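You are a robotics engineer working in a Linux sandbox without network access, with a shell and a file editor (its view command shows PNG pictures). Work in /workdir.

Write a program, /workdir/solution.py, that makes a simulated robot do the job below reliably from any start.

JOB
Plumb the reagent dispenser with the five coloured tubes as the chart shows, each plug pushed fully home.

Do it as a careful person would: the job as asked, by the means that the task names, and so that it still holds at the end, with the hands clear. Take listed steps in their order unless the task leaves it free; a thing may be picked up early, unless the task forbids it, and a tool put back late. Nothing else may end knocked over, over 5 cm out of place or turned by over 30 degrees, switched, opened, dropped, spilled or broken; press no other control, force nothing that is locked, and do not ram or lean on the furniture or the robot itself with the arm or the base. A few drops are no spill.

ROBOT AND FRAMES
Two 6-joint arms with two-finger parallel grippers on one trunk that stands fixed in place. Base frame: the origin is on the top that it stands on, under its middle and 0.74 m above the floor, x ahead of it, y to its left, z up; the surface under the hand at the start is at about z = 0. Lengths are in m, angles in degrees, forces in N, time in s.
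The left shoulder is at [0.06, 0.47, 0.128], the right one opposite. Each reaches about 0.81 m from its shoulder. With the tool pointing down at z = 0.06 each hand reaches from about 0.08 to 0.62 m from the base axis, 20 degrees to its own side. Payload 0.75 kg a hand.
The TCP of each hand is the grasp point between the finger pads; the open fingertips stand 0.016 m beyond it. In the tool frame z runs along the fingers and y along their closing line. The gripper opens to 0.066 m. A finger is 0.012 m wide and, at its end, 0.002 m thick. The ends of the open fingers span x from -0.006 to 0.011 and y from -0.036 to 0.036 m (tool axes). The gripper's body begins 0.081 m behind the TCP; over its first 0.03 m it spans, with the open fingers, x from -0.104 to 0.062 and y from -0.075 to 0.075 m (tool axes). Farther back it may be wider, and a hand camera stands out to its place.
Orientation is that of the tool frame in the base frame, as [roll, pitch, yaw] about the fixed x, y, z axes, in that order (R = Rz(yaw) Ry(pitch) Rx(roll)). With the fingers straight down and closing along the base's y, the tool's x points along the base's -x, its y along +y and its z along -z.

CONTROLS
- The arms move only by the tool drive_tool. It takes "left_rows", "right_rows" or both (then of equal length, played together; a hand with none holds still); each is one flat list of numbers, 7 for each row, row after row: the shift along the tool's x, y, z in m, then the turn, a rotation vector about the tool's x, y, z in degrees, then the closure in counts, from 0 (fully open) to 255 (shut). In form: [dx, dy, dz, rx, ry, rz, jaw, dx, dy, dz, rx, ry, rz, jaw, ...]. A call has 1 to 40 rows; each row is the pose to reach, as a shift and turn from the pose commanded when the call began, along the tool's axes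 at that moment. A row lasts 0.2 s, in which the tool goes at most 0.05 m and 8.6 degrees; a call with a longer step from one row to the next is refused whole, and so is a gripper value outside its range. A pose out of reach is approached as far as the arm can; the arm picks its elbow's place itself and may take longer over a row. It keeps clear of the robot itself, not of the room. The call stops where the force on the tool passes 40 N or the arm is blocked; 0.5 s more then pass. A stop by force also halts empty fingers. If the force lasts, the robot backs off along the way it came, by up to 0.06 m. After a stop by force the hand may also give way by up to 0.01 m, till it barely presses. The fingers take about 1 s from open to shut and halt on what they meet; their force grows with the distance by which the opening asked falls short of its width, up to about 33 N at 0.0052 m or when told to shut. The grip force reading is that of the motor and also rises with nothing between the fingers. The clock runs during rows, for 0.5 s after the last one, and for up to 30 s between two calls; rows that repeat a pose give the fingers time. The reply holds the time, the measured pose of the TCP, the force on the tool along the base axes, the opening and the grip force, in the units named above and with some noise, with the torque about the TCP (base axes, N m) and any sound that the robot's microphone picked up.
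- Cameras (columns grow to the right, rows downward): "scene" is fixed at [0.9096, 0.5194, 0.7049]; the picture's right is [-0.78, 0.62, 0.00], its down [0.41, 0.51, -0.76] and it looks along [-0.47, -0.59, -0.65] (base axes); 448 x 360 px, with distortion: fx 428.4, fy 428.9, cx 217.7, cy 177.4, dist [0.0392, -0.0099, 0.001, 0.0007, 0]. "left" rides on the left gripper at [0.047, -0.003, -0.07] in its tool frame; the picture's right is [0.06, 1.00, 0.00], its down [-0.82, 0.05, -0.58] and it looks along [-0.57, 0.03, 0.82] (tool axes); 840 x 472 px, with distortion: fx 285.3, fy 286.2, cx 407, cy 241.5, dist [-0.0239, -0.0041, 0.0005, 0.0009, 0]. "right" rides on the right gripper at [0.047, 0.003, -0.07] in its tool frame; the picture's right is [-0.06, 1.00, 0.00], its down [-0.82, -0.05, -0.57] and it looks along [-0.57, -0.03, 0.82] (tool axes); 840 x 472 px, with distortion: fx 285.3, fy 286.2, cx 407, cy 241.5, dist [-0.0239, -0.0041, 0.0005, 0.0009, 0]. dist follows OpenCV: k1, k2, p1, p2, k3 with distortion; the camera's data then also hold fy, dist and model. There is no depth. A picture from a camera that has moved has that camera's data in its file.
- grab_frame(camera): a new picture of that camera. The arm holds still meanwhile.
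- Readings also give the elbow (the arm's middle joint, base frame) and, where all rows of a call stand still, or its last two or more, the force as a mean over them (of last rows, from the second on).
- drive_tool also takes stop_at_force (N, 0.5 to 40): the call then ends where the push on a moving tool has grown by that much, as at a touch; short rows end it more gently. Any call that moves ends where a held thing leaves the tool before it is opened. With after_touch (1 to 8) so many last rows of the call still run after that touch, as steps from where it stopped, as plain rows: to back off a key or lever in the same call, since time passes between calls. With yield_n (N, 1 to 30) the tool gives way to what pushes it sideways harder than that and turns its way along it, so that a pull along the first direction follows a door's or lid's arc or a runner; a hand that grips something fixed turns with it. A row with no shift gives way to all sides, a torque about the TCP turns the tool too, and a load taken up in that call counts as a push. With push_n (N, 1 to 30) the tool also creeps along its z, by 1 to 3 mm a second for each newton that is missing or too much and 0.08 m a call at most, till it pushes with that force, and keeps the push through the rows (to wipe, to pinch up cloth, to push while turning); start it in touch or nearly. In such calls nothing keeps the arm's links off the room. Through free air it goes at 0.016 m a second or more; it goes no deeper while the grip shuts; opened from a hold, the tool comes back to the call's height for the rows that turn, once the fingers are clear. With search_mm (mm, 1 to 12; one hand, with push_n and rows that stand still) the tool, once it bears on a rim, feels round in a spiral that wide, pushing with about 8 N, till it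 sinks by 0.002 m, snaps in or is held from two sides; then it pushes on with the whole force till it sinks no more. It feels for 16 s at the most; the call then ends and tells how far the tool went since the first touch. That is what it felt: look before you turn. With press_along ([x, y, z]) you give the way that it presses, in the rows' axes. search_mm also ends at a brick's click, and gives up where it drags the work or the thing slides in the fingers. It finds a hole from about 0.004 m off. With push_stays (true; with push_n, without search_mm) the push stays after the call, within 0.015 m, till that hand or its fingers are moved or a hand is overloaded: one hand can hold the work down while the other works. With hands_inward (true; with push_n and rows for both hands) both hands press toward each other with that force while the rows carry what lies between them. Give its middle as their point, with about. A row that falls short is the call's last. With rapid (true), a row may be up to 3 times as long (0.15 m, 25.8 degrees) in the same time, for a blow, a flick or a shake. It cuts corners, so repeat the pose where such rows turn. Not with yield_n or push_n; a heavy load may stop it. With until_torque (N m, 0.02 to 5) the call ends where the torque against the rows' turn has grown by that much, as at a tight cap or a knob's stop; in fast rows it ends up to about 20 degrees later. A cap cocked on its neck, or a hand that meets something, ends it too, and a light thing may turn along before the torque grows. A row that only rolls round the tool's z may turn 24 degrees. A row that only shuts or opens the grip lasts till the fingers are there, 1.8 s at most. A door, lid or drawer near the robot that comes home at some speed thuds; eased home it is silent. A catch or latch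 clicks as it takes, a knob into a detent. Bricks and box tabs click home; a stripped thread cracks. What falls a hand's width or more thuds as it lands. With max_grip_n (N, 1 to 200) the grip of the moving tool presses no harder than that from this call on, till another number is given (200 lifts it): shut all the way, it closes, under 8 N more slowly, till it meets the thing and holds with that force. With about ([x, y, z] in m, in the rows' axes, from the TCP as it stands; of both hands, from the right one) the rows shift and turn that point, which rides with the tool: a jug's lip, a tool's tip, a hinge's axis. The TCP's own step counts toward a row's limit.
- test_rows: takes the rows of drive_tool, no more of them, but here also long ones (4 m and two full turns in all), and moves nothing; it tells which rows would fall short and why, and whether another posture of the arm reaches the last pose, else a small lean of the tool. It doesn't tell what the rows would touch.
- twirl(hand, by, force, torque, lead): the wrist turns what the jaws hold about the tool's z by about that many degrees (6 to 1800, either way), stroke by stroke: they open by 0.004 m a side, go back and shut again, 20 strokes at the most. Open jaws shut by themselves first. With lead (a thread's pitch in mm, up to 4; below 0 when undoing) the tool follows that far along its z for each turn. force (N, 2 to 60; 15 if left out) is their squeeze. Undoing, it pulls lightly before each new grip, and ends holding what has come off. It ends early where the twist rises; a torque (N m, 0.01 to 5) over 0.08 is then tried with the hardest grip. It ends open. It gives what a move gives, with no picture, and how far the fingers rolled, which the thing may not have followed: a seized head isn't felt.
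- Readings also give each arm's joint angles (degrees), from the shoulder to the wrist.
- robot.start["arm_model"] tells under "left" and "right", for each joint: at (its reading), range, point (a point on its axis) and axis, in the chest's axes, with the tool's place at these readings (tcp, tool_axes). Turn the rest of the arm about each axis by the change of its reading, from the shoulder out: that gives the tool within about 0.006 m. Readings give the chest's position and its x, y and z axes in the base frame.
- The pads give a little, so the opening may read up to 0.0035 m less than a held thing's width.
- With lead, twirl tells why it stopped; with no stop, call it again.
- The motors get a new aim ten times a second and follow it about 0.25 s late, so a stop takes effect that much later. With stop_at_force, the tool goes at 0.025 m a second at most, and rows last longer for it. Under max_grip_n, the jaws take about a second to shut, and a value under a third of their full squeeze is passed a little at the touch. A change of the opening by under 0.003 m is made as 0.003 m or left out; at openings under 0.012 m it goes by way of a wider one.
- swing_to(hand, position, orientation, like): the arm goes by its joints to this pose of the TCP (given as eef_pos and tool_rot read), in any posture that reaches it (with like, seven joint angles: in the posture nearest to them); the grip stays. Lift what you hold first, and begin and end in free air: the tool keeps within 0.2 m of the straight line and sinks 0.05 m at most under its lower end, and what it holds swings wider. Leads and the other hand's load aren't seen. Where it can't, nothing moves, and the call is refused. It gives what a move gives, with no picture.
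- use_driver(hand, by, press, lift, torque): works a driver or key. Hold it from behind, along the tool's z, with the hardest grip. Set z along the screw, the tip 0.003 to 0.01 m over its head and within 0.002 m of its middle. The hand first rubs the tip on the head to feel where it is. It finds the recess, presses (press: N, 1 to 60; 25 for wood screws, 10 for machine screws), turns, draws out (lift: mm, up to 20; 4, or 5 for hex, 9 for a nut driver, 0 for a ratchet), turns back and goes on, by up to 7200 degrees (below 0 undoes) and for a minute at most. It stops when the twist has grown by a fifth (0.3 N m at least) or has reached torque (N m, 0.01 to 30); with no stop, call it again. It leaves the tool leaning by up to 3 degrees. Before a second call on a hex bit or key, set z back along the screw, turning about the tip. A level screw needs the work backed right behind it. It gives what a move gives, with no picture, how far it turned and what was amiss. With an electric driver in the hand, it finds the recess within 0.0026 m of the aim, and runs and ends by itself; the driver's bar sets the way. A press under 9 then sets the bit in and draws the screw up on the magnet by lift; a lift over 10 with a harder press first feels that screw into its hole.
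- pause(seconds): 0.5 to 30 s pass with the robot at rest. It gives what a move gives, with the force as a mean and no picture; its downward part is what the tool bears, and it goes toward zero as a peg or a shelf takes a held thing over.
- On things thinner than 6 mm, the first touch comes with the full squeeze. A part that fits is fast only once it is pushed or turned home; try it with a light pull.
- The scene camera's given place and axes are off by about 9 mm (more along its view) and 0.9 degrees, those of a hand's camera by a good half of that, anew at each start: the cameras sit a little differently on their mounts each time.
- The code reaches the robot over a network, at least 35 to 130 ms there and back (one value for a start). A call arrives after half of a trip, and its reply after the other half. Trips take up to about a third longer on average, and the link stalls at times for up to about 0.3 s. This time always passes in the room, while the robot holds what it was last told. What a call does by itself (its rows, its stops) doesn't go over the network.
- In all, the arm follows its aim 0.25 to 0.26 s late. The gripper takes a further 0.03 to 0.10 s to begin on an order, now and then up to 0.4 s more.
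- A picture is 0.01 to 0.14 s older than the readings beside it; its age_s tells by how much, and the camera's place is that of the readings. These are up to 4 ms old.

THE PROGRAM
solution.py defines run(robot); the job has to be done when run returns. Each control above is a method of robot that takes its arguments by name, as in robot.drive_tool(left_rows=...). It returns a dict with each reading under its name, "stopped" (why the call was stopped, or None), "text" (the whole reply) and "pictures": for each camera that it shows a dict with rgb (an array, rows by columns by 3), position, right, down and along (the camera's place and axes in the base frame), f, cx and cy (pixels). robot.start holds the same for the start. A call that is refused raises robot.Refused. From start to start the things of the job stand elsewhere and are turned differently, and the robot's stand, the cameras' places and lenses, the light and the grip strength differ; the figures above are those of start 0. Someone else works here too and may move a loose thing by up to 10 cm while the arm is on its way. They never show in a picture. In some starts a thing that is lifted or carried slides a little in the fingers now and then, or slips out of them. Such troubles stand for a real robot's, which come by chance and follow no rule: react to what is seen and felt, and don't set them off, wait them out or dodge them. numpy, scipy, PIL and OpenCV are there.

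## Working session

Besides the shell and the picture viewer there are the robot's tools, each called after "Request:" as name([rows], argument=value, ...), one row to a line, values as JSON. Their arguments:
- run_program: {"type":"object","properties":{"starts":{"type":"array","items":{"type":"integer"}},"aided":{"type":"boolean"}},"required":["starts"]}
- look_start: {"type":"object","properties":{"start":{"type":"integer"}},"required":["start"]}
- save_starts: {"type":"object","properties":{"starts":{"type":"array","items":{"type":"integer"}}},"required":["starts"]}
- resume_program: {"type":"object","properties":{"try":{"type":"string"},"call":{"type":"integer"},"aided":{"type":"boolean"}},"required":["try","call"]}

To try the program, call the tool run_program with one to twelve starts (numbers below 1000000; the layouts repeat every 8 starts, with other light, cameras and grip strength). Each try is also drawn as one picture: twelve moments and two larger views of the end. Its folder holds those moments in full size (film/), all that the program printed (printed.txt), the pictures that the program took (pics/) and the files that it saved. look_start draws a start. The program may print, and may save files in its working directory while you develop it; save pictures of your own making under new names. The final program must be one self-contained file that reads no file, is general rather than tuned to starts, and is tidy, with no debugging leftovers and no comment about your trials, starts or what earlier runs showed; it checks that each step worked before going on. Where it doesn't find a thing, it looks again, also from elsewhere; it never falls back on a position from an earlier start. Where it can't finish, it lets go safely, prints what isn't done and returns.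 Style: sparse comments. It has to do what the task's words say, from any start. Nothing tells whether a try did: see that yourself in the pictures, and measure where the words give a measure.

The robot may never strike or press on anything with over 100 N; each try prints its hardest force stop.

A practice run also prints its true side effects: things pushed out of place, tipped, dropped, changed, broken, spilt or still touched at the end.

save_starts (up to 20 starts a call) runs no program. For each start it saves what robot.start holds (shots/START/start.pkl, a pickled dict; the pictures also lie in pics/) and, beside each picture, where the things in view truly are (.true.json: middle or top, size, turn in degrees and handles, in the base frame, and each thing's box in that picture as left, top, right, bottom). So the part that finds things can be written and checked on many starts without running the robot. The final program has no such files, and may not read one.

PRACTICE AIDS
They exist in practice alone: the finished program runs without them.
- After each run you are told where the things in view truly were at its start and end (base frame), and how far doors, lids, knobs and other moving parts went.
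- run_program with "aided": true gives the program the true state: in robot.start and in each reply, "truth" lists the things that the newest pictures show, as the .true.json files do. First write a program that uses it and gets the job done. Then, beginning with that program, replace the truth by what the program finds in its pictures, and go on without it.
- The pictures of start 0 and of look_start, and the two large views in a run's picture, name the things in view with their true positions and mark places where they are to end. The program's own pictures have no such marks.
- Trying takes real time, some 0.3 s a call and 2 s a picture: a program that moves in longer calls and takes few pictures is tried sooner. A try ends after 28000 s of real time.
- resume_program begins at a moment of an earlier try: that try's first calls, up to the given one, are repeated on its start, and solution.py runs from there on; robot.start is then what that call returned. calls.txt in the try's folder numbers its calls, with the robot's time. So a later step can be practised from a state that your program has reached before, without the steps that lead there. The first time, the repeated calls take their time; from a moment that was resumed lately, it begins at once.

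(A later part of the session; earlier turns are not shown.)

```bash
cd /workdir; ls; ls src dev runs | head -100; wc -l src/*.py dev/*.py
```

```text
dev
pics
runs
shots
solution.py
src
start0
tmp
dev:
__pycache__
ba0.py
ba1.pkl
ba1.py
ba2.pkl
ba2.py
ba2_starts.pkl
cam.py
collect.py
core.py
draw.py
e1.py
e2.py
e3.py
e4.py
e5.py
e6.py
fits.pkl
fr2.py
fs.pkl
fs.py
fs2.py
ke.py
ke2.py
kin.py
lab.py
lay.py
lib0.py
mont.py
plot.py
reach.py
t1.py
t2.py
t3.py
t4.py
t5.py
t6.py
t7.py
t8.py

runs:
002_start2
003_start9
004_start1
004_start9
005_start9
007_start2
007_start7
007_start9
008_start1
009_start1
010_start1
011_start1
012_start1
013_start1
014_start1
015_start1
016_start1

src:
p1_geom.py
p2_model.py
p3_vision.py
p4_plugs.py
p5_arm.py
p6_room.py
   276 src/p1_geom.py
    27 src/p2_model.py
   338 src/p3_vision.py
   145 src/p4_plugs.py
   171 src/p5_arm.py
    72 src/p6_room.py
    21 dev/ba0.py
    70 dev/ba1.py
    78 dev/ba2.py
    25 dev/cam.py
    36 dev/collect.py
     4 dev/core.py
    12 dev/draw.py
     7 dev/e1.py
    17 dev/e2.py
    18 dev/e3.py
    20 dev/e4.py
    22 dev/e5.py
     9 dev/e6.py
    24 dev/fr2.py
    21 dev/fs.py
    43 dev/fs2.py
    21 dev/ke.py
    21 dev/ke2.py
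    49 dev/kin.py
    63 dev/lab.py
    18 dev/lay.py
    29 dev/lib0.py
    17 dev/mont.py
    14 dev/plot.py
    22 dev/reach.py
    15 dev/t1.py
    13 dev/t2.py
    15 dev/t3.py
    19 dev/t4.py
    16 dev/t5.py
    12 dev/t6.py
     5 dev/t7.py
    31 dev/t8.py
  1836 total
```

```bash
cd /workdir; cat src/p1_geom.py src/p2_model.py
```

```text
"""Plumbs the reagent dispenser: five tubes, ten plugs, each pushed home and checked by eye."""
import copy
import itertools

import cv2
import numpy as np
from scipy import ndimage
from scipy.optimize import least_squares
from scipy.spatial.distance import cdist
from scipy.spatial.transform import Rotation

UP = np.array([0.0, 0.0, 1.0])
SIDES = ("left", "right")


# ---------------------------------------------------------------- geometry

def unit(v):
    v = np.asarray(v, float)
    return v / np.maximum(np.linalg.norm(v, axis=-1, keepdims=True), 1e-12)


def norm(v):
    return np.linalg.norm(v, axis=-1)


def turn(vector):
    return Rotation.from_rotvec(vector).as_matrix()


def turn_vector(matrix):
    return Rotation.from_matrix(matrix).as_rotvec()


def about(axis, degrees):
    a = np.radians(degrees)
    i, j = (axis + 1) % 3, (axis + 2) % 3
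    m = np.zeros(np.shape(a) + (3, 3))
    m[..., axis, axis] = 1
    m[..., i, i] = m[..., j, j] = np.cos(a)
    m[..., j, i] = np.sin(a)
    m[..., i, j] = -np.sin(a)
    return m


def rx(degrees):
    return about(0, degrees)


def ry(degrees):
    return about(1, degrees)


def rz(degrees):
    return about(2, degrees)


def apply(matrix, v):
    return np.einsum("...ij,...j->...i", matrix, v)


def heading(v):
    return np.degrees(np.arctan2(v[..., 1], v[..., 0]))


def level(degrees):
    return rz(degrees)[..., 0]


def wrap(degrees):
    return (degrees + 180) % 360 - 180


def angle(a, b):
    return np.degrees(np.arccos(np.clip(np.sum(unit(a) * unit(b), -1), -1, 1)))


def orthonormal(matrix):
    u, _, v = np.linalg.svd(matrix)
    return u @ v


def grid(**ranges):
    mesh = np.meshgrid(*ranges.values(), indexing="ij")
    return {name: m.ravel().astype(float) for name, m in zip(ranges, mesh)}


class Pose:
    """A rigid frame, or an array of them."""

    def __init__(self, p=(0, 0, 0), R=np.eye(3)):
        self.p, self.R = np.asarray(p, float), np.asarray(R, float)

    def __matmul__(self, other):
        return Pose(self.p + apply(self.R, other.p), self.R @ other.R)

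    def __getitem__(self, index):
        return Pose(self.p[index], self.R[index])

    def inverse(self):
        back = np.swapaxes(self.R, -1, -2)
        return Pose(-apply(back, self.p), back)

    def out(self, points):
        return self.p + np.asarray(points, float) @ self.R.T

    def into(self, points):
        return (np.asarray(points, float) - self.p) @ self.R

    def shifted(self, v):
        return Pose(self.p + v, self.R)

    def nudged(self, step):
        return Pose(self.p + step[:3], turn(step[3:6]) @ self.R)

    def step_to(self, other):
        return np.r_[other.p - self.p, turn_vector(other.R @ self.R.T)]

    def line_to(self, other, shift=0.01, degrees=3.0):
        step = self.step_to(other)
        count = int(np.ceil(max(norm(step[:3]) / shift, np.degrees(norm(step[3:])) / degrees, 1)))
        part = np.arange(1, count + 1)[:, None] / count
        return Pose(self.p + part * step[:3], turn(part * step[3:]) @ self.R)


class Box:
    def __init__(self, x, y, z, frame=Pose()):
        self.lo, self.hi = np.array([x, y, z], float).T
        self.frame = frame

    def placed(self, frame):
        return Box(*zip(self.lo, self.hi), frame @ self.frame)

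    def distance(self, points):
        d = np.abs(self.frame.into(points) - (self.lo + self.hi) / 2) - (self.hi - self.lo) / 2
        return norm(np.maximum(d, 0)) + np.minimum(d.max(-1), 0)

    def hides(self, eye, points):
        o = self.frame.into(eye)
        d = self.frame.into(points) - o
        d = np.where(np.abs(d) < 1e-9, 1e-9, d)
        a, b = (self.lo + 5e-4 - o) / d, (self.hi - 5e-4 - o) / d
        near, far = np.minimum(a, b).max(-1), np.maximum(a, b).min(-1)
        return (near < far) & (near < 1) & (far > 0)


class Post:
    """A cylinder along the z axis of its frame."""

    def __init__(self, xy, radius, z, frame=Pose()):
        self.xy, self.radius, self.z, self.frame = np.array(xy, float), radius, np.array(z, float), frame

    def placed(self, frame):
        return Post(self.xy, self.radius, self.z, frame @ self.frame)

    def distance(self, points):
        p = self.frame.into(points)
        side = norm(p[..., :2] - self.xy) - self.radius
        end = np.maximum(self.z[0] - p[..., 2], p[..., 2] - self.z[1])
        return np.hypot(np.maximum(side, 0), np.maximum(end, 0)) + np.minimum(np.maximum(side, end), 0)

    def hides(self, eye, points):
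        o = self.frame.into(eye)
        d = self.frame.into(points) - o
        off = o[:2] - self.xy
        a = np.maximum(np.sum(d[..., :2] ** 2, -1), 1e-12)
        b = d[..., :2] @ off
        disc = b * b - a * (off @ off - (self.radius - 3e-4) ** 2)
        root = np.sqrt(np.maximum(disc, 0))
        dz = np.where(np.abs(d[..., 2]) < 1e-9, 1e-9, d[..., 2])
        t0, t1 = (self.z[0] + 3e-4 - o[2]) / dz, (self.z[1] - 3e-4 - o[2]) / dz
        near = np.maximum((-b - root) / a, np.minimum(t0, t1))
        far = np.minimum((-b + root) / a, np.maximum(t0, t1))
        return (disc > 0) & (near < far) & (near < 1) & (far > 0)


def distance_to(solids, points):
    d = np.full(np.shape(points)[:-1], 1.0)
    for solid in solids:
        d = np.minimum(d, solid.distance(points))
    return d


def hidden_by(solids, eye, points):
    hidden = np.zeros(np.shape(points)[:-1], bool)
    for solid in solids:
        hidden |= solid.hides(eye, points)
    return hidden


# ---------------------------------------------------------------- arm geometry

UPPER_ARM = np.array([0.0596, 0.0, 0.3])
FOREARM = 0.3
HAND = 0.2
REAL_JOINTS = [0, 1, 3, 4, 5, 6]
FULL_GAP = 0.066


class Chain:
    """Kinematics of one arm, for arrays of postures; only the wrist-bent-down branch is used."""

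    def __init__(self, start, side):
        model = start["arm_model"][side]
        self.sign = np.sign(model["axis"][0][2])
        self.shoulder = Pose(np.array(model["point"][1]) + start["chest position"])
        self.offsets = np.zeros(6)
        self.low, self.high = np.array(model["range"])[REAL_JOINTS].T + [[4.0], [-4.0]]
        self.low[2], self.low[4] = 22.0, 14.0

    def changed(self, shoulder, offsets):
        other = copy.copy(self)
        other.shoulder, other.offsets = shoulder, offsets
        return other

    def links(self, q):
        q = q + self.offsets
        upper = self.shoulder.R @ rz(self.sign * q[..., 0]) @ ry(q[..., 1])
        fore = upper @ ry(q[..., 2])
        R = fore @ rz(self.sign * q[..., 3]) @ ry(q[..., 4]) @ rz(self.sign * q[..., 5])
        elbow = self.shoulder.p + upper @ UPPER_ARM
        wrist = elbow + FOREARM * fore[..., 2]
        return upper, elbow, wrist, Pose(wrist + HAND * R[..., 2], R)

    def tool(self, q):
        return self.links(q)[-1]

    def solve(self, pose):
        """Joint angles for the pose(s); NaN where out of reach."""
        pose = self.shoulder.inverse() @ pose
        w = pose.p - HAND * pose.R[..., 2]
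        upper = norm(UPPER_ARM)
        crank = np.degrees(np.arctan2(UPPER_ARM[0], UPPER_ARM[2]))
        cosine = (np.sum(w * w, -1) - upper ** 2 - FOREARM ** 2) / (2 * upper * FOREARM)
        bend = np.arccos(np.where(np.abs(cosine) < 1, cosine, np.nan))
        lean = np.arctan2(norm(w[..., :2]), w[..., 2]) - np.arctan2(FOREARM * np.sin(bend), upper + FOREARM * np.cos(bend))
        lean, bend = np.degrees(lean) - crank, np.degrees(bend) + crank
        m = np.swapaxes(rz(heading(w)) @ ry(lean + bend), -1, -2) @ pose.R
        return np.stack([self.sign * heading(w), lean, bend,
                         self.sign * np.degrees(np.arctan2(m[..., 1, 2], m[..., 0, 2])),
                         np.degrees(np.arccos(np.clip(m[..., 2, 2], -1, 1))),
                         self.sign * np.degrees(np.arctan2(m[..., 2, 1], -m[..., 2, 0]))], -1) - self.offsets

    def slack(self, q):
        """Degrees to the nearest joint limit."""
        return np.nan_to_num(np.minimum(q - self.low, self.high - q).min(-1), nan=-180.0)

    def spheres(self, q, gap):
        """Centres and radii of spheres that cover the arm, without the fingertips."""
        upper, elbow, wrist, tool = self.links(q)
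        hand, radii = hand_spheres(gap)
        hand = tool.p[..., None, :] + hand @ np.swapaxes(tool.R, -1, -2)
        fore = wrist[..., None, :] + np.linspace(0, 1, 9)[:, None] * (elbow - wrist)[..., None, :]
        rod = self.shoulder.p + np.linspace(0.12, 0.3, 6)[:, None] * upper[..., None, :, 2]
        return np.concatenate([hand, fore, rod], -2), np.r_[radii, [0.04] * 7, 0.05, 0.055, [0.04] * 5, 0.05]

    def slop(self, q):
        """Where the joints come to rest beyond their aim: the sag, and the half width of the friction's dead band."""
        tool = self.tool(q)
        lever = norm((tool.p - 0.1 * tool.R[..., 2] - self.shoulder.p)[..., None, :2])
        sag = np.array([0, 0, 0.53, 0, 0.1, 0]) + lever * [0, 2.15, 0, 0, 0, 0]
        return sag, np.array([0.27, 0, 0.42, 0.17, 0.12, 0.28]) + lever * [0, 1.35, 0, 0, 0, 0]


def hand_spheres(gap):
    parts = []
    for s in (-1, 1):
        for x, y, z, r in ((0.008, 0.009, -0.012, 0.009), (0.011, 0.013, -0.027, 0.011),
                           (0.016, 0.016, -0.043, 0.012), (0.012, 0.016, -0.06, 0.013)):
            parts += [(0.0025 + t * x, s * (gap / 2 + y), z, r) for t in (-1, 1)]
        parts += [(t * 0.016, s * y, -0.084, 0.013) for t in (-1, 1) for y in (0.012, 0.039, 0.066)]
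        parts += [(x, s * 0.015, z, 0.015) for x, z in ((-0.092, -0.107), (-0.07, -0.118))]
    parts += [(0.048, 0, -0.081, 0.014), (-0.045, 0, -0.125, 0.015)]
    parts += [(0, 0, z, 0.036) for z in (-0.115, -0.145, -0.172)]
    parts = np.array(parts)
    return parts[:, :3], parts[:, 3]


# ---------------------------------------------------------------- the things, in their own frames

# Dispenser frame: on the table under the row of ports, x to its front, y from the bottles to the nozzle.
PORTS = {"bottle A": (-0.293, 0.119), "bottle B": (-0.225, 0.119), "bottle C": (-0.157, 0.119),
         "valve 1": (-0.072, 0.060), "valve 2": (-0.036, 0.060), "valve 3": (0.0, 0.060), "valve OUT": (0.036, 0.060),
         "pump IN": (0.102, 0.072), "pump OUT": (0.142, 0.072), "nozzle": (0.222, 0.106)}
COLLAR_RADIUS, COLLAR_HEIGHT, BORE_RADIUS = 0.0095, 0.0055, 0.0033
CAP_RADIUS, CAP_Z = 0.0204, (0.098, 0.1125)
PLATE = Box((-0.045, 0.045), (-0.36, 0.284), (0, 0.005))
VALVE = Box((-0.0305, 0.0305), (-0.0925, 0.056), (0.005, 0.053))
PUMP = Box((-0.0303, 0.0303), (0.08, 0.1643), (0.005, 0.0652))
RACK = Box((-0.03, 0.03), (-0.338, -0.112), (0.005, 0.097))
NOZZLE_HEAD = Box((-0.037, 0.021), (0.202, 0.242), (0.085, 0.1))
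NOZZLE_STAND = Box((-0.037, 0.018), (0.206, 0.238), (0.005, 0.085))
CAPS = [Post((0, y), CAP_RADIUS, CAP_Z) for name, (y, _) in PORTS.items() if name.startswith("bottle")]
COLLARS = [Post((0, y), COLLAR_RADIUS, (z - COLLAR_HEIGHT, z)) for y, z in PORTS.values()]
DISPENSER = [PLATE, VALVE, PUMP, RACK, NOZZLE_HEAD, NOZZLE_STAND] + CAPS + COLLARS
BENCH = Box((-0.15, 0.4), (-0.6, 0.6), (-0.1, 0.3))
MAST = Post((0, 0), 0.05, (0, 1.0))

# Plug frame: in the middle of the hexagonal body, z toward the nose, y through two corners of the hexagon.
BODY_HALF, BODY_RADIUS, BODY_FLAT = 0.0105, 0.008, 0.007
NOSE = Post((0, 0), 0.003, (BODY_HALF, 0.0205))
SLEEVE = Post((0, 0), 0.0034, (-0.0185, -BODY_HALF))
TUBE_RADIUS = 0.002
```

```bash
cd /workdir; cat src/p3_vision.py src/p4_plugs.py
```

```text
# ---------------------------------------------------------------- pictures

HUES = {"red": (2, 10), "orange": (24, 10), "yellow": (46, 11), "green": (134, 28), "blue": (222, 8), "pump": (208, 10)}
WHITE, CHROMA = "white", "chroma"


class View:
    """One picture with its camera; `mask` is true where the robot's own fingers are in the way."""

    def __init__(self, picture):
        self.pose = Pose(picture["position"], orthonormal(np.array([picture[k] for k in ("right", "down", "along")]).T))
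        self.focal = np.array([picture["f"], picture.get("fy", picture["f"])], float)
        self.centre = np.array([picture["cx"], picture["cy"]], float)
        self.dist = np.array(picture.get("dist", np.zeros(5)), float)
        rgb = cv2.GaussianBlur(np.asarray(picture["rgb"], np.float32), (0, 0), 0.6)
        pixels = rgb[::4, ::4].reshape(-1, 3)
        value = pixels.mean(1)
        grey = (value > 70) & (pixels.max(1) < 250) & (np.ptp(pixels, axis=1) < 0.25 * value)
        if grey.sum() > 200:
            rgb /= np.median(pixels[grey] / value[grey, None], 0)
        self.rgb = rgb / max(np.percentile(value, 90), 120)
        self.mask = np.zeros(rgb.shape[:2], bool)
        self.layers = {}

    def at(self, pose):
        other = copy.copy(self)
        other.pose = pose
        return other

    def layer(self, name):
        if name not in self.layers:
            r, g, b = cv2.split(self.rgb)
            if name == WHITE:
                made = np.minimum(np.minimum(r, g), b)
            elif name == CHROMA:
                made = np.maximum(np.maximum(r, g), b) - self.layer(WHITE)
            elif name == "hsv":
                made = cv2.cvtColor(self.rgb, cv2.COLOR_RGB2HSV)
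            else:
                hue, width = HUES[name]
                h, _, v = cv2.split(self.layer("hsv"))
                made = np.clip(2 * (1.25 - np.abs(wrap(h - hue)) / width), 0, 1) * self.layer(CHROMA) / (v + 0.08)
                made = np.clip(made / (0.4 if name == "pump" else 0.55), 0, 1.3)
            self.layers[name] = made.astype(np.float32)
        return self.layers[name]

    def depth(self, points):
        return self.pose.into(points)[..., 2]

    def project(self, points):
        """Pixels of the points; far outside the picture for those behind or beside the camera."""
        p = self.pose.into(points)
        xy = p[..., :2] / np.maximum(p[..., 2:], 1e-4)
        x, y = xy[..., 0], xy[..., 1]
        k1, k2, p1, p2, k3 = self.dist
        r = np.minimum(x * x + y * y, 4.0)
        radial = 1 + r * (k1 + r * (k2 + r * k3))
        near = r < 4
        uv = np.stack([x * radial + near * (2 * p1 * x * y + p2 * (r + 2 * x * x)),
                       y * radial + near * (p1 * (r + 2 * y * y) + 2 * p2 * x * y)], -1)
        return np.where(p[..., 2:] > 1e-3, uv * self.focal + self.centre, -1e4).clip(-1e4, 1e4)

    def rays(self, uv):
        uv = np.asarray(uv, float)
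        matrix = np.array([[self.focal[0], 0, self.centre[0]], [0, self.focal[1], self.centre[1]], [0, 0, 1]])
        xy = cv2.undistortPoints(uv.reshape(-1, 1, 2), matrix, self.dist).reshape(uv.shape)
        return unit(np.concatenate([xy, np.ones(xy.shape[:-1] + (1,))], -1)) @ self.pose.R.T

    def on_level(self, uv, z):
        rays = self.rays(uv)
        return self.pose.p + rays * (z - self.pose.p[2]) / np.minimum(rays[..., 2:], -1e-3)

    def shows(self, uv, margin=2):
        height, width = self.mask.shape
        u, v = np.round(uv[..., 0]).astype(int), np.round(uv[..., 1]).astype(int)
        inside = (u >= margin) & (u < width - margin) & (v >= margin) & (v < height - margin)
        return inside & ~self.mask[v.clip(0, height - 1), u.clip(0, width - 1)]

    def pixel_rates(self, points, normals, pivot):
        """How far the points move along their picture normals, per shift and turn about the pivot."""
        p = self.pose.into(points)
        n = normals * self.focal / p[:, 2:]
        pull = np.c_[n, -np.sum(n * p[:, :2], 1) / p[:, 2]] @ self.pose.R.T
        return np.c_[pull, np.cross(points - pivot, pull)]


def sample(image, uv):
    flat = np.asarray(uv, np.float32).reshape(-1, 2)
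    values = ndimage.map_coordinates(image, flat.T[::-1], order=1, mode="nearest")
    return values.reshape(np.shape(uv)[:-1])


class Edges:
    """Points on model outlines; `sign` tells whether the picture's `layer` rises (1) or falls (-1) toward `inside`."""

    def __init__(self, points, tangents, inside, layer, sign, weight=1.0):
        self.points, self.tangents, self.layer, self.sign, self.weight = points, tangents, layer, sign, weight
        self.inside = np.broadcast_to(inside, points.shape)

    def only(self, keep):
        return Edges(self.points[keep], self.tangents[keep], self.inside[keep], self.layer, self.sign, self.weight)

    def placed(self, frame):
        return Edges(frame.out(self.points), self.tangents @ frame.R.T, frame.out(self.inside), self.layer, self.sign, self.weight)

    def measure(self, view, reach):
        """Points, outward picture normals, pixel offsets of the nearest good edge, and weights (0 where none)."""
        uv = view.project(self.points)
        along = unit(view.project(self.points + 1e-4 * self.tangents) - uv)
        normal = np.c_[along[:, 1], -along[:, 0]]
        inward = view.project(self.points + 1e-4 * unit(self.inside - self.points)) - uv
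        normal *= np.where(np.sum(normal * inward, 1) > 0, -1, 1)[:, None]
        keep = view.shows(uv, 3) & view.shows(uv + 3 * normal) & view.shows(uv - 3 * normal)
        points, uv, along, normal = self.points[keep], uv[keep], along[keep], normal[keep]
        if not len(points):
            return points, normal, np.zeros(0), np.zeros(0)
        steps = np.arange(-np.ceil(reach) - 2, np.ceil(reach) + 2.1, 0.5)
        line = uv[:, None] + steps[:, None] * normal[:, None]
        profile = sum(sample(view.layer(self.layer), line + t * along[:, None]) for t in (-1, 0, 1)) / 3
        slope, steps = self.sign * (profile[:, :-4] - profile[:, 4:]), steps[2:-2]
        peak = (slope[:, 1:-1] >= slope[:, :-2]) & (slope[:, 1:-1] > slope[:, 2:])
        score = peak * slope[:, 1:-1].clip(0, 0.3) * np.exp(-0.5 * (steps[1:-1] / reach) ** 2)
        best, row = score.argmax(1) + 1, np.arange(len(points))
        before, top, after = (slope[row, best + k] for k in (-1, 0, 1))
        offset = steps[best] + 0.25 * ((before - after) / np.minimum(before - 2 * top + after, -1e-6)).clip(-1, 1)
        weight = (score.max(1) > 0) * np.clip((top - 0.035) / 0.12, 0, 1)
        return points, normal, offset, weight * self.weight


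def circle(centre, radius, count):
    out = level(np.arange(count) * 360 / count)
    return np.asarray(centre) + radius * out, np.cross(UP, out), out


def post_outline(post, eye, count, whole_top=False):
    top, tangents, out = circle(np.r_[post.xy, post.z[1]], post.radius, count)
    bottom = top - UP * np.ptp(post.z)
    facing = np.sum(out * (eye - top), 1) > 0
    use_top = whole_top | (facing != (eye[2] > post.z[1]))
    use_bottom = facing != (eye[2] < post.z[0])
    middle = np.r_[post.xy, post.z.mean()]
    points, directions = [top[use_top], bottom[use_bottom]], [tangents[use_top], tangents[use_bottom]]
    inside = [np.tile(np.r_[post.xy, post.z[1]] if whole_top else middle, (use_top.sum(), 1)), np.tile(middle, (use_bottom.sum(), 1))]
    away = eye - middle
    if norm(away[:2]) > 2 * post.radius and abs(away[2]) < 1.5 * norm(away[:2]):
        spread = np.degrees(np.arccos(post.radius / norm(away[:2])))
        sides = middle + post.radius * level(heading(away) + np.array([-spread, spread]))
        sides = (sides[:, None] + np.ptp(post.z) * np.array([-0.25, 0, 0.25])[:, None] * UP).reshape(-1, 3)
        points, directions, inside = points + [sides], directions + [np.tile(UP, (6, 1))], inside + [np.tile(middle, (6, 1))]
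    return np.vstack(points), np.vstack(directions), np.vstack(inside)


def box_outline(box, eye, spacing, lowest=0.012):
    ends = np.array([box.lo, box.hi])
    facing = np.array([eye < box.lo, eye > box.hi])
    points, tangents = [np.zeros((0, 3))], [np.zeros((0, 3))]
    for k, a, b in itertools.product(range(3), (0, 1), (0, 1)):
        i, j = (k + 1) % 3, (k + 2) % 3
        if facing[a, i] != facing[b, j]:
            line = np.zeros((max(int((box.hi[k] - box.lo[k]) / spacing), 2), 3))
            line[:, k] = np.linspace(box.lo[k] + 0.004, box.hi[k] - 0.004, len(line))
            line[:, i], line[:, j] = ends[a, i], ends[b, j]
            points.append(line[line[:, 2] > lowest])
            tangents.append(np.tile(np.eye(3)[k], (len(points[-1]), 1)))
    return np.vstack(points), np.vstack(tangents), ends.mean(0)


def dispenser_edges(eye, plugged=()):
    """The outlines that an eye at this place in the dispenser's frame should see."""
    groups = [Edges(*box_outline(block, eye, 0.005), WHITE, -1, 0.5) for block in (VALVE, PUMP)]
    groups += [Edges(*post_outline(cap, eye, 28), CHROMA, 1, 0.4) for cap in CAPS]
    for name, collar in zip(PORTS, COLLARS):
        top = np.r_[collar.xy, collar.z[1]]
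        groups.append(Edges(*post_outline(collar, eye, 24, whole_top=name != "nozzle"), WHITE, 1))
        if name not in plugged and eye[2] > top[2] + 0.1 * norm(eye - top):
            groups.append(Edges(*circle(top, BORE_RADIUS, 12)[:2], top, WHITE, -1))
    return [g.only(~hidden_by(DISPENSER[1:], eye, g.points)) for g in groups]


def merged(groups):
    kinds = {}
    for g in groups:
        kinds.setdefault((g.layer, g.sign, g.weight), []).append(g)
    return [Edges(*(np.vstack([getattr(g, k) for g in same]) for k in ("points", "tangents", "inside")), *kind)
            for kind, same in kinds.items()]


class Fit:
    """A fitted frame with its information matrix and the share of its outline that was found."""

    def __init__(self, frame, info, found, share):
        self.frame, self.info, self.found, self.share = frame, info, found, share


def fit_frame(views, outline, frame, pivot, prior, reaches, start=None):
    """Moves `frame` till its outline lies on the pictures' edges.

    `prior` is the information on a shift and a turn about `pivot` from `frame`; the search begins at `start`.
    """
    first = Pose(pivot).inverse() @ frame
    x = np.zeros(6) if start is None else Pose(pivot).step_to(start @ first.inverse())
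    for reach in reaches:
        now = Pose(pivot).nudged(x) @ first
        rates, offsets, weights = [np.zeros((0, 6))], [np.zeros(0)], [np.zeros(0)]
        for view in views:
            for group in merged(outline(now.into(view.pose.p))):
                points, normals, offset, weight = group.placed(now).measure(view, reach)
                rates.append(view.pixel_rates(points, normals, pivot + x[:3]))
                offsets.append(offset)
                weights.append(weight)
        rates, offsets, weights = np.vstack(rates), np.concatenate(offsets), np.concatenate(weights)
        step = np.zeros(6)
        for scale in (reach, reach / 2, reach / 3, reach / 3):
            w = weights / (1 + ((offsets - rates @ step) / scale) ** 2) ** 2
            info = rates.T * w @ rates
            step = np.linalg.solve(info + prior, rates.T * w @ offsets - prior @ x)
        x = np.r_[x[:3] + step[:3], turn_vector(turn(step[3:]) @ turn(x[3:]))]
    found = int(np.sum((weights > 0.1) & (np.abs(offsets - rates @ step) < 1.0)))
    return Fit(Pose(pivot).nudged(x) @ first, info, found, found / max(len(offsets), 1))


def spread(metres, degrees):
    return np.diag(np.r_[np.broadcast_to(metres, 3), np.radians(np.broadcast_to(degrees, 3))] ** -2.0)


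def dispenser_marks():
    """Surface points of the dispenser by what they look like."""
    marks = {colour: circle(np.r_[cap.xy, cap.z[1]], 0.016, 10)[0] for colour, cap in zip(("red", "yellow", "blue"), CAPS)}
    marks["collar"] = np.vstack([circle((0, y, z), 0.0065, 4)[0] for y, z in PORTS.values()])
    for name, block in (("dark", VALVE), ("pump", PUMP)):
        g = grid(x=(-0.023, -0.015), y=np.linspace(block.lo[1] + 0.006, block.hi[1] - 0.006, 6))
        top = np.c_[g["x"], g["y"], np.full(len(g["x"]), block.hi[2])]
        ys = np.array([y for y, _ in PORTS.values() if block.lo[1] < y < block.hi[1]])
        between = [(0, y, block.hi[2]) for y in np.r_[ys - 0.016, ys + 0.016]]
        front = [(block.hi[0], y, 0.012) for y in g["y"][:6]]
        marks[name] = np.vstack([top, between, front])
    return marks


def mark_map(view, name, blur):
    key = (name, blur)
    if key not in view.layers:
        white, chroma = view.layer(WHITE), view.layer(CHROMA)
        if name == "collar":
            made = np.clip((white - 0.4) / 0.3, 0, 1)
        elif name == "dark":
            made = np.clip((0.55 - white - 2 * chroma) / 0.15, 0, 1)
        else:
            made = view.layer(name).clip(0, 1)
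        view.layers[key] = cv2.GaussianBlur(made, (0, 0), blur)
    return view.layers[key]


def mark_score(view, pixels, blur):
    """How well the marks match at these pixels (name: array of trials x marks x 2); unseen marks count as neutral."""
    total = 0
    for name, uv in pixels.items():
        image = mark_map(view, name, blur)
        u, v = (np.round(uv[..., k]).astype(int).clip(0, image.shape[1 - k] - 1) for k in (0, 1))
        total = total + np.sum(view.shows(uv) * (image[v, u] - 0.35), -1)
    return total


def seen_marks(eye):
    return {name: points[~hidden_by(DISPENSER, eye, points)] for name, points in dispenser_marks().items()}


def find_dispenser(views):
    """The dispenser's frame in the frame of the views, and how well it matches."""
    centre, score = np.array([0.3, 0.0, 0.0]), 0
    for x, y, yaw, blur in (((0.3, 41), (0.3, 41), (36, 19), 4), ((0.016, 9), (0.016, 9), (5, 11), 1.5)):
        g = grid(**{k: np.linspace(-reach, reach, count) for k, (reach, count) in zip("xyr", (x, y, yaw))})
        trials = centre + np.c_[g["x"], g["y"], g["r"]]
        shifts, turns = trials[:, None] * [1, 1, 0], np.swapaxes(rz(trials[:, 2]), 1, 2)
        score = sum(mark_score(view, {k: view.project(shifts + p @ turns) for k, p in seen_marks(view.pose.p - centre * [1, 1, 0]).items()}, blur)
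                    for view in views)
        centre = trials[np.argmax(score)]
    return Pose(centre * [1, 1, 0], rz(centre[2])), score.max() / len(views)


def sight_dispenser(view, metres, degrees, plugged=()):
    """The camera's pose as the dispenser shows it, given how far off the view's own pose may be."""
    eye, start = view.pose.p, Pose()
    if degrees > 1.2:
        marks = seen_marks(eye)
        for reach, blur in ((2 * degrees + np.degrees(metres / 0.2), 4), (1.5, 2)):
            g = grid(a=np.linspace(-reach, reach, 13), b=np.linspace(-reach, reach, 13), c=np.linspace(-1, 1, 5) * min(reach, 5),
                     d=np.linspace(-1, 1, 3) * metres * blur / 4)
            turns = turn(np.radians(np.c_[g["a"], g["b"], g["c"]]) @ view.pose.R.T)
            shifts = g["d"][:, None] * view.pose.R[:, 2]
            pixels = {k: view.project(eye + shifts[:, None] + (start.out(p) - eye) @ np.swapaxes(turns, 1, 2)) for k, p in marks.items()}
            best = np.argmax(mark_score(view, pixels, blur) - 0.01 * (g["a"] ** 2 + g["b"] ** 2 + g["c"] ** 2))
            start = Pose(eye + shifts[best], turns[best]) @ start.shifted(-eye)
    fit = fit_frame([view], lambda e: dispenser_edges(e, plugged), Pose(), eye, spread(metres, degrees), (8, 6, 4, 3, 2, 2), start)
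    return Fit(fit.frame.inverse() @ view.pose, fit.info, fit.found, fit.share)


def finger_outline(gap, sign, upper=1.0, lower=1.0):
    """A finger's silhouette for its hand's camera: upper edge, tip and lower edge, as three pairs of points."""
    top, bottom, outside = np.array([[0.00753, 0.00067, 0.0172], [-0.00271, 0.00067, 0.0172], [0.00753, 0.00208, 0.0172]])
    lines = [(outside + upper * np.array([0.00815, 0.01931, -0.0422]), outside), (top, bottom),
             (bottom, bottom + lower * np.array([-0.01517, 0.00416, -0.0422]))]
    return (np.array(lines) + [0, gap / 2, 0]) * [1, sign, 1]


def finger_edges(gap):
    groups = []
    for sign in (-1, 1):
        for a, b in finger_outline(gap, sign):
            points = np.linspace(a, b, int(norm(b - a) / 0.0015) + 4)[2:-2]
            groups.append(Edges(points, np.tile(unit(b - a), (len(points), 1)), (0, sign * (gap / 2 + 0.003), 0), WHITE, -1))
    return groups


def sight_fingers(views, gap):
    """The camera's pose in the tool's frame, from views that stand at its given one."""
    eye = views[0].pose
    edges = merged(finger_edges(gap))[0]
    inward = 0.0015 * unit(np.cross(edges.tangents, edges.points - eye.p))
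    inward *= np.sign(np.sum(inward * (edges.inside - edges.points), 1))[:, None]
    light = cv2.GaussianBlur(np.max([view.layer(WHITE) for view in views], 0).clip(0, 0.5), (0, 0), 2)
    g = grid(x=np.arange(-14, 15, 2), y=np.arange(-14, 15, 2), z=np.arange(-24, 25, 3))
    shifts = 0.001 * np.c_[g["x"], g["y"], g["z"]] @ eye.R.T
    outer, inner = (sample(light, views[0].project(edges.points + s * inward + shifts[:, None])) for s in (-1, 1))
    start = Pose(shifts[np.argmax(np.sum(outer - 1.5 * inner, 1))])
    fit = fit_frame(views, lambda _: finger_edges(gap), Pose(), eye.p, spread(0.008, 0.5), (8, 5, 3, 2, 2), start)
    return Fit(fit.frame.inverse() @ eye, fit.info / len(views), fit.found, fit.share)


def mask_fingers(view, mount, gap, margin):
    mask = np.zeros(view.mask.shape, np.uint8)
    for sign in (-1, 1):
        line = view.at(mount).project(finger_outline(gap, sign, 1.2, 2.0).reshape(-1, 3))
        far = line[0] + [sign * 1000, -100]
        cv2.fillPoly(mask, [np.round(np.vstack([far, line, [far[0], line[-1, 1]]])).astype(np.int32)], 1)
    view.mask = cv2.dilate(mask, cv2.getStructuringElement(cv2.MORPH_ELLIPSE, (2 * margin + 1,) * 2)) > 0


# ---------------------------------------------------------------- plugs in pictures

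def hexagon(z):
    return BODY_RADIUS * level(30 + 60 * np.arange(6)) + z * UP


def plug_edges(eye, colour):
    """The outline of a plug's body for an eye at this place in the plug's frame."""
    ring = hexagon(0)
    following = np.roll(ring, -1, 0)
    facing = unit(ring + following) @ eye > BODY_RADIUS * np.cos(np.pi / 6)
    points, tangents = [np.zeros((0, 3))], [np.zeros((0, 3))]
    for k in range(6):
        if facing[k] != facing[k - 1]:
            points.append(ring[k] + np.linspace(-0.85, 0.85, 12)[:, None] * BODY_HALF * UP)
            tangents.append(np.tile(UP, (12, 1)))
        for end in (-1, 1):
            if facing[k] != (end * eye[2] > BODY_HALF):
                points.append(ring[k] + np.linspace(0.14, 0.86, 4)[:, None] * (following[k] - ring[k]) + end * BODY_HALF * UP)
                tangents.append(np.tile(unit(following[k] - ring[k]), (4, 1)))
    body = Edges(np.vstack(points), np.vstack(tangents), np.zeros(3), colour, 1)
    stem = Post((0, 0), SLEEVE.radius + 0.0008, (SLEEVE.z[0] - 0.004, SLEEVE.z[1]))
    through = eye + 3 * (body.points - eye)
    body = body.only(~stem.hides(eye, through) & ~NOSE.hides(eye, body.points))
    across = unit(np.cross(UP, eye))
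    axis = np.linspace(SLEEVE.z[0] + 0.001, SLEEVE.z[1] - 0.002, 4)[:, None] * UP
    sleeve = Edges(np.vstack([axis + s * SLEEVE.radius * across for s in (-1, 1)]), np.tile(UP, (8, 1)), np.vstack([axis, axis]), colour, 1, 0.5)
    hull = Post((0, 0), BODY_RADIUS + 0.0005, (-BODY_HALF - 0.001, BODY_HALF))
    return [body, sleeve.only(~hull.hides(eye, eye + 3 * (sleeve.points - eye)))]


def plug_frame(centre, axis):
    """A plug with this axis that lies on a flat; arrays allowed."""
    axis = unit(axis)
    y = unit(np.cross(axis, UP) + [0, 1e-9, 0])
    return Pose(centre, np.stack([np.cross(y, axis), y, axis], -1))


class Plug:
    """A loose plug as the pictures show it."""

    def __init__(self, colour, frame, score):
        self.colour, self.frame, self.score = colour, frame, score

    @property
    def axis(self):
        return self.frame.R[:, 2]


PATCH = np.stack(np.meshgrid(*[np.arange(-24, 25) * 0.001] * 2), -1)


def plug_templates(axes):
    """Weights on PATCH that favour a plug's colour inside its silhouette; the axes are given in the patch's frame."""
    along = unit(axes[:, :2] + 1e-6)[:, None, None]
    flat, deep = norm(axes[:, :2])[:, None, None], axes[:, 2, None, None]
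    u, v = np.sum(PATCH * along, -1), np.abs(PATCH[..., 0] * along[..., 1] - PATCH[..., 1] * along[..., 0])

    def part(z, radius, grown=0.0):
        bulge = np.abs(deep) * np.sqrt(np.maximum(radius ** 2 - v * v, 0)) + grown
        return (v < radius + grown) & (u > z[0] * flat - bulge) & (u < z[1] * flat + bulge)

    body, near = (part((-BODY_HALF, BODY_HALF), 0.0075, grown) for grown in (0, 0.004))
    sleeve, nose = part(SLEEVE.z, SLEEVE.radius) & ~body, part(NOSE.z, NOSE.radius) & (~body | (deep < 0))
    weights = np.select([nose, body, sleeve, near & ~part((-0.03, 0), 0.0045)], [-2.0, 1.0, 2.0, -1.0], 0)
    return (weights / np.abs(weights).sum((1, 2), keepdims=True)).reshape(len(axes), -1).astype(np.float32)


def plug_scores(view, colour, centres, axes):
    """How well a plug matches at each of these nearby centres with each axis, from -1 to 1."""
    ray = unit(centres[0] - view.pose.p)
    right = unit(np.cross(view.pose.R[:, 1], ray))
    basis = np.array([right, np.cross(ray, right), ray])
    points = centres[:, None] + PATCH.reshape(-1, 2) @ basis[:2]
    uv = view.project(points)
    shown = view.shows(uv) & ~hidden_by(DISPENSER[1:6], view.pose.p, points[0] - 0.02 * ray)
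    return (shown * (2 * sample(view.layer(colour), uv).clip(0, 1) - 1)).astype(np.float32) @ plug_templates(axes @ basis.T).T


def blob_rays(view, colour):
    """Rays through patches of the colour that are about as thick as a plug near the table."""
    thick = cv2.distanceTransform(((view.layer(colour) > 0.5) & ~view.mask).astype(np.uint8), cv2.DIST_L2, 5)
    thick = cv2.GaussianBlur(thick, (0, 0), 1.5)
    rows, columns = np.nonzero((thick >= cv2.dilate(thick, np.ones((7, 7)))) & (thick > 1.5))
    if not len(rows):
        return np.zeros((0, 3))
    uv = np.c_[columns, rows].astype(float)
    size = thick[rows, columns] * view.depth(view.on_level(uv, BODY_FLAT)) / view.focal[0]
    keep = []
    for k in np.argsort(-size):
        if 0.0035 < size[k] < 0.02 and all(norm(uv[k] - uv[j]) > 1.3 * thick[rows[j], columns[j]] for j in keep):
            keep.append(k)
    return view.rays(uv[keep]) if keep else np.zeros((0, 3))


def plug_places(views, colour):
    """Where plugs may be: where a blob's ray meets the table, or the ray of a blob in another view."""
    rays = [(view.pose.p, ray) for view in views for ray in blob_rays(view, colour) if ray[2] < -0.15]
    places = [eye + ray * (BODY_FLAT - eye[2]) / ray[2] for eye, ray in rays]
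    for (a, u), (b, v) in itertools.combinations(rays, 2):
        if norm(a - b) > 0.02 and angle(u, v) > 8:
            s, t = np.linalg.lstsq(np.c_[u, -v], b - a, rcond=None)[0]
            middle = (a + s * u + b + t * v) / 2
            if min(s, t) > 0.05 and norm(a + s * u - middle) < 0.004 and 0.012 < middle[2] < 0.16:
                places.append(middle)
    kept = []
    for place in places:
        if BENCH.distance(place) < 0 and distance_to(DISPENSER[1:], place) > 0.003 and all(norm(place - k) > 0.005 for k in kept):
            kept.append(place)
    return kept


def match_plug(views, colour, place):
    """The best plug near the place, with its score in each view."""
    lying = place[2] < 0.012
    g = grid(yaw=np.arange(0, 360, 10 if lying else 15), dip=(0,) if lying else (-25, 0, 20, 40, 60, 80))
    axes = (rz(g["yaw"]) @ ry(g["dip"]))[..., 0]
    g = grid(x=(0, -2, 2, -4, 4), y=(0, -2, 2, -4, 4), z=(0,) if lying else (0, -3, 3))
    centres = place + 0.001 * np.c_[g["x"], g["y"], g["z"]]
    scores = np.array([plug_scores(view, colour, centres, axes) for view in views])
    i, j = np.unravel_index(np.argmax(scores.sum(0)), scores.shape[1:])
    return plug_frame(centres[i], axes[j]), scores[:, i, j]


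def refine_plug(views, colour, frame, metres, degrees, reaches=(5, 4, 3, 2, 2)):
    """Fits a plug's outline; the leeway is given along and about the plug's own axes."""
    axes = np.kron(np.eye(2), frame.R)
    return fit_frame(views, lambda eye: plug_edges(eye, colour), frame, frame.p, axes @ spread(metres, degrees) @ axes.T, reaches)


def find_plugs(views, colour):
    found = []
    for place in plug_places(views, colour):
        seeing = [view for view in views if view.shows(view.project(place), 6) and not hidden_by(DISPENSER, view.pose.p, place[None])[0]]
        if seeing:
            frame, scores = match_plug(seeing, colour, place)
            if scores.max() > 0.5 and np.sum(scores > 0.35) >= (1 if place[2] < 0.012 else 2):
                found.append((scores.sum(), frame, [view for view, score in zip(seeing, scores) if score > 0.35]))
    plugs = []
    for score, frame, seeing in sorted(found, key=lambda f: -f[0]):
        if all(min(norm(np.cross(unit(p.frame.p - view.pose.p), frame.p - view.pose.p)) for view in seeing[:1]) > 0.011 for p in plugs):
            plugs.append(Plug(colour, refine_plug(seeing, colour, frame, (0.001, 0.002, 0.002), (8, 4, 3)).frame, score))
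    return plugs
```

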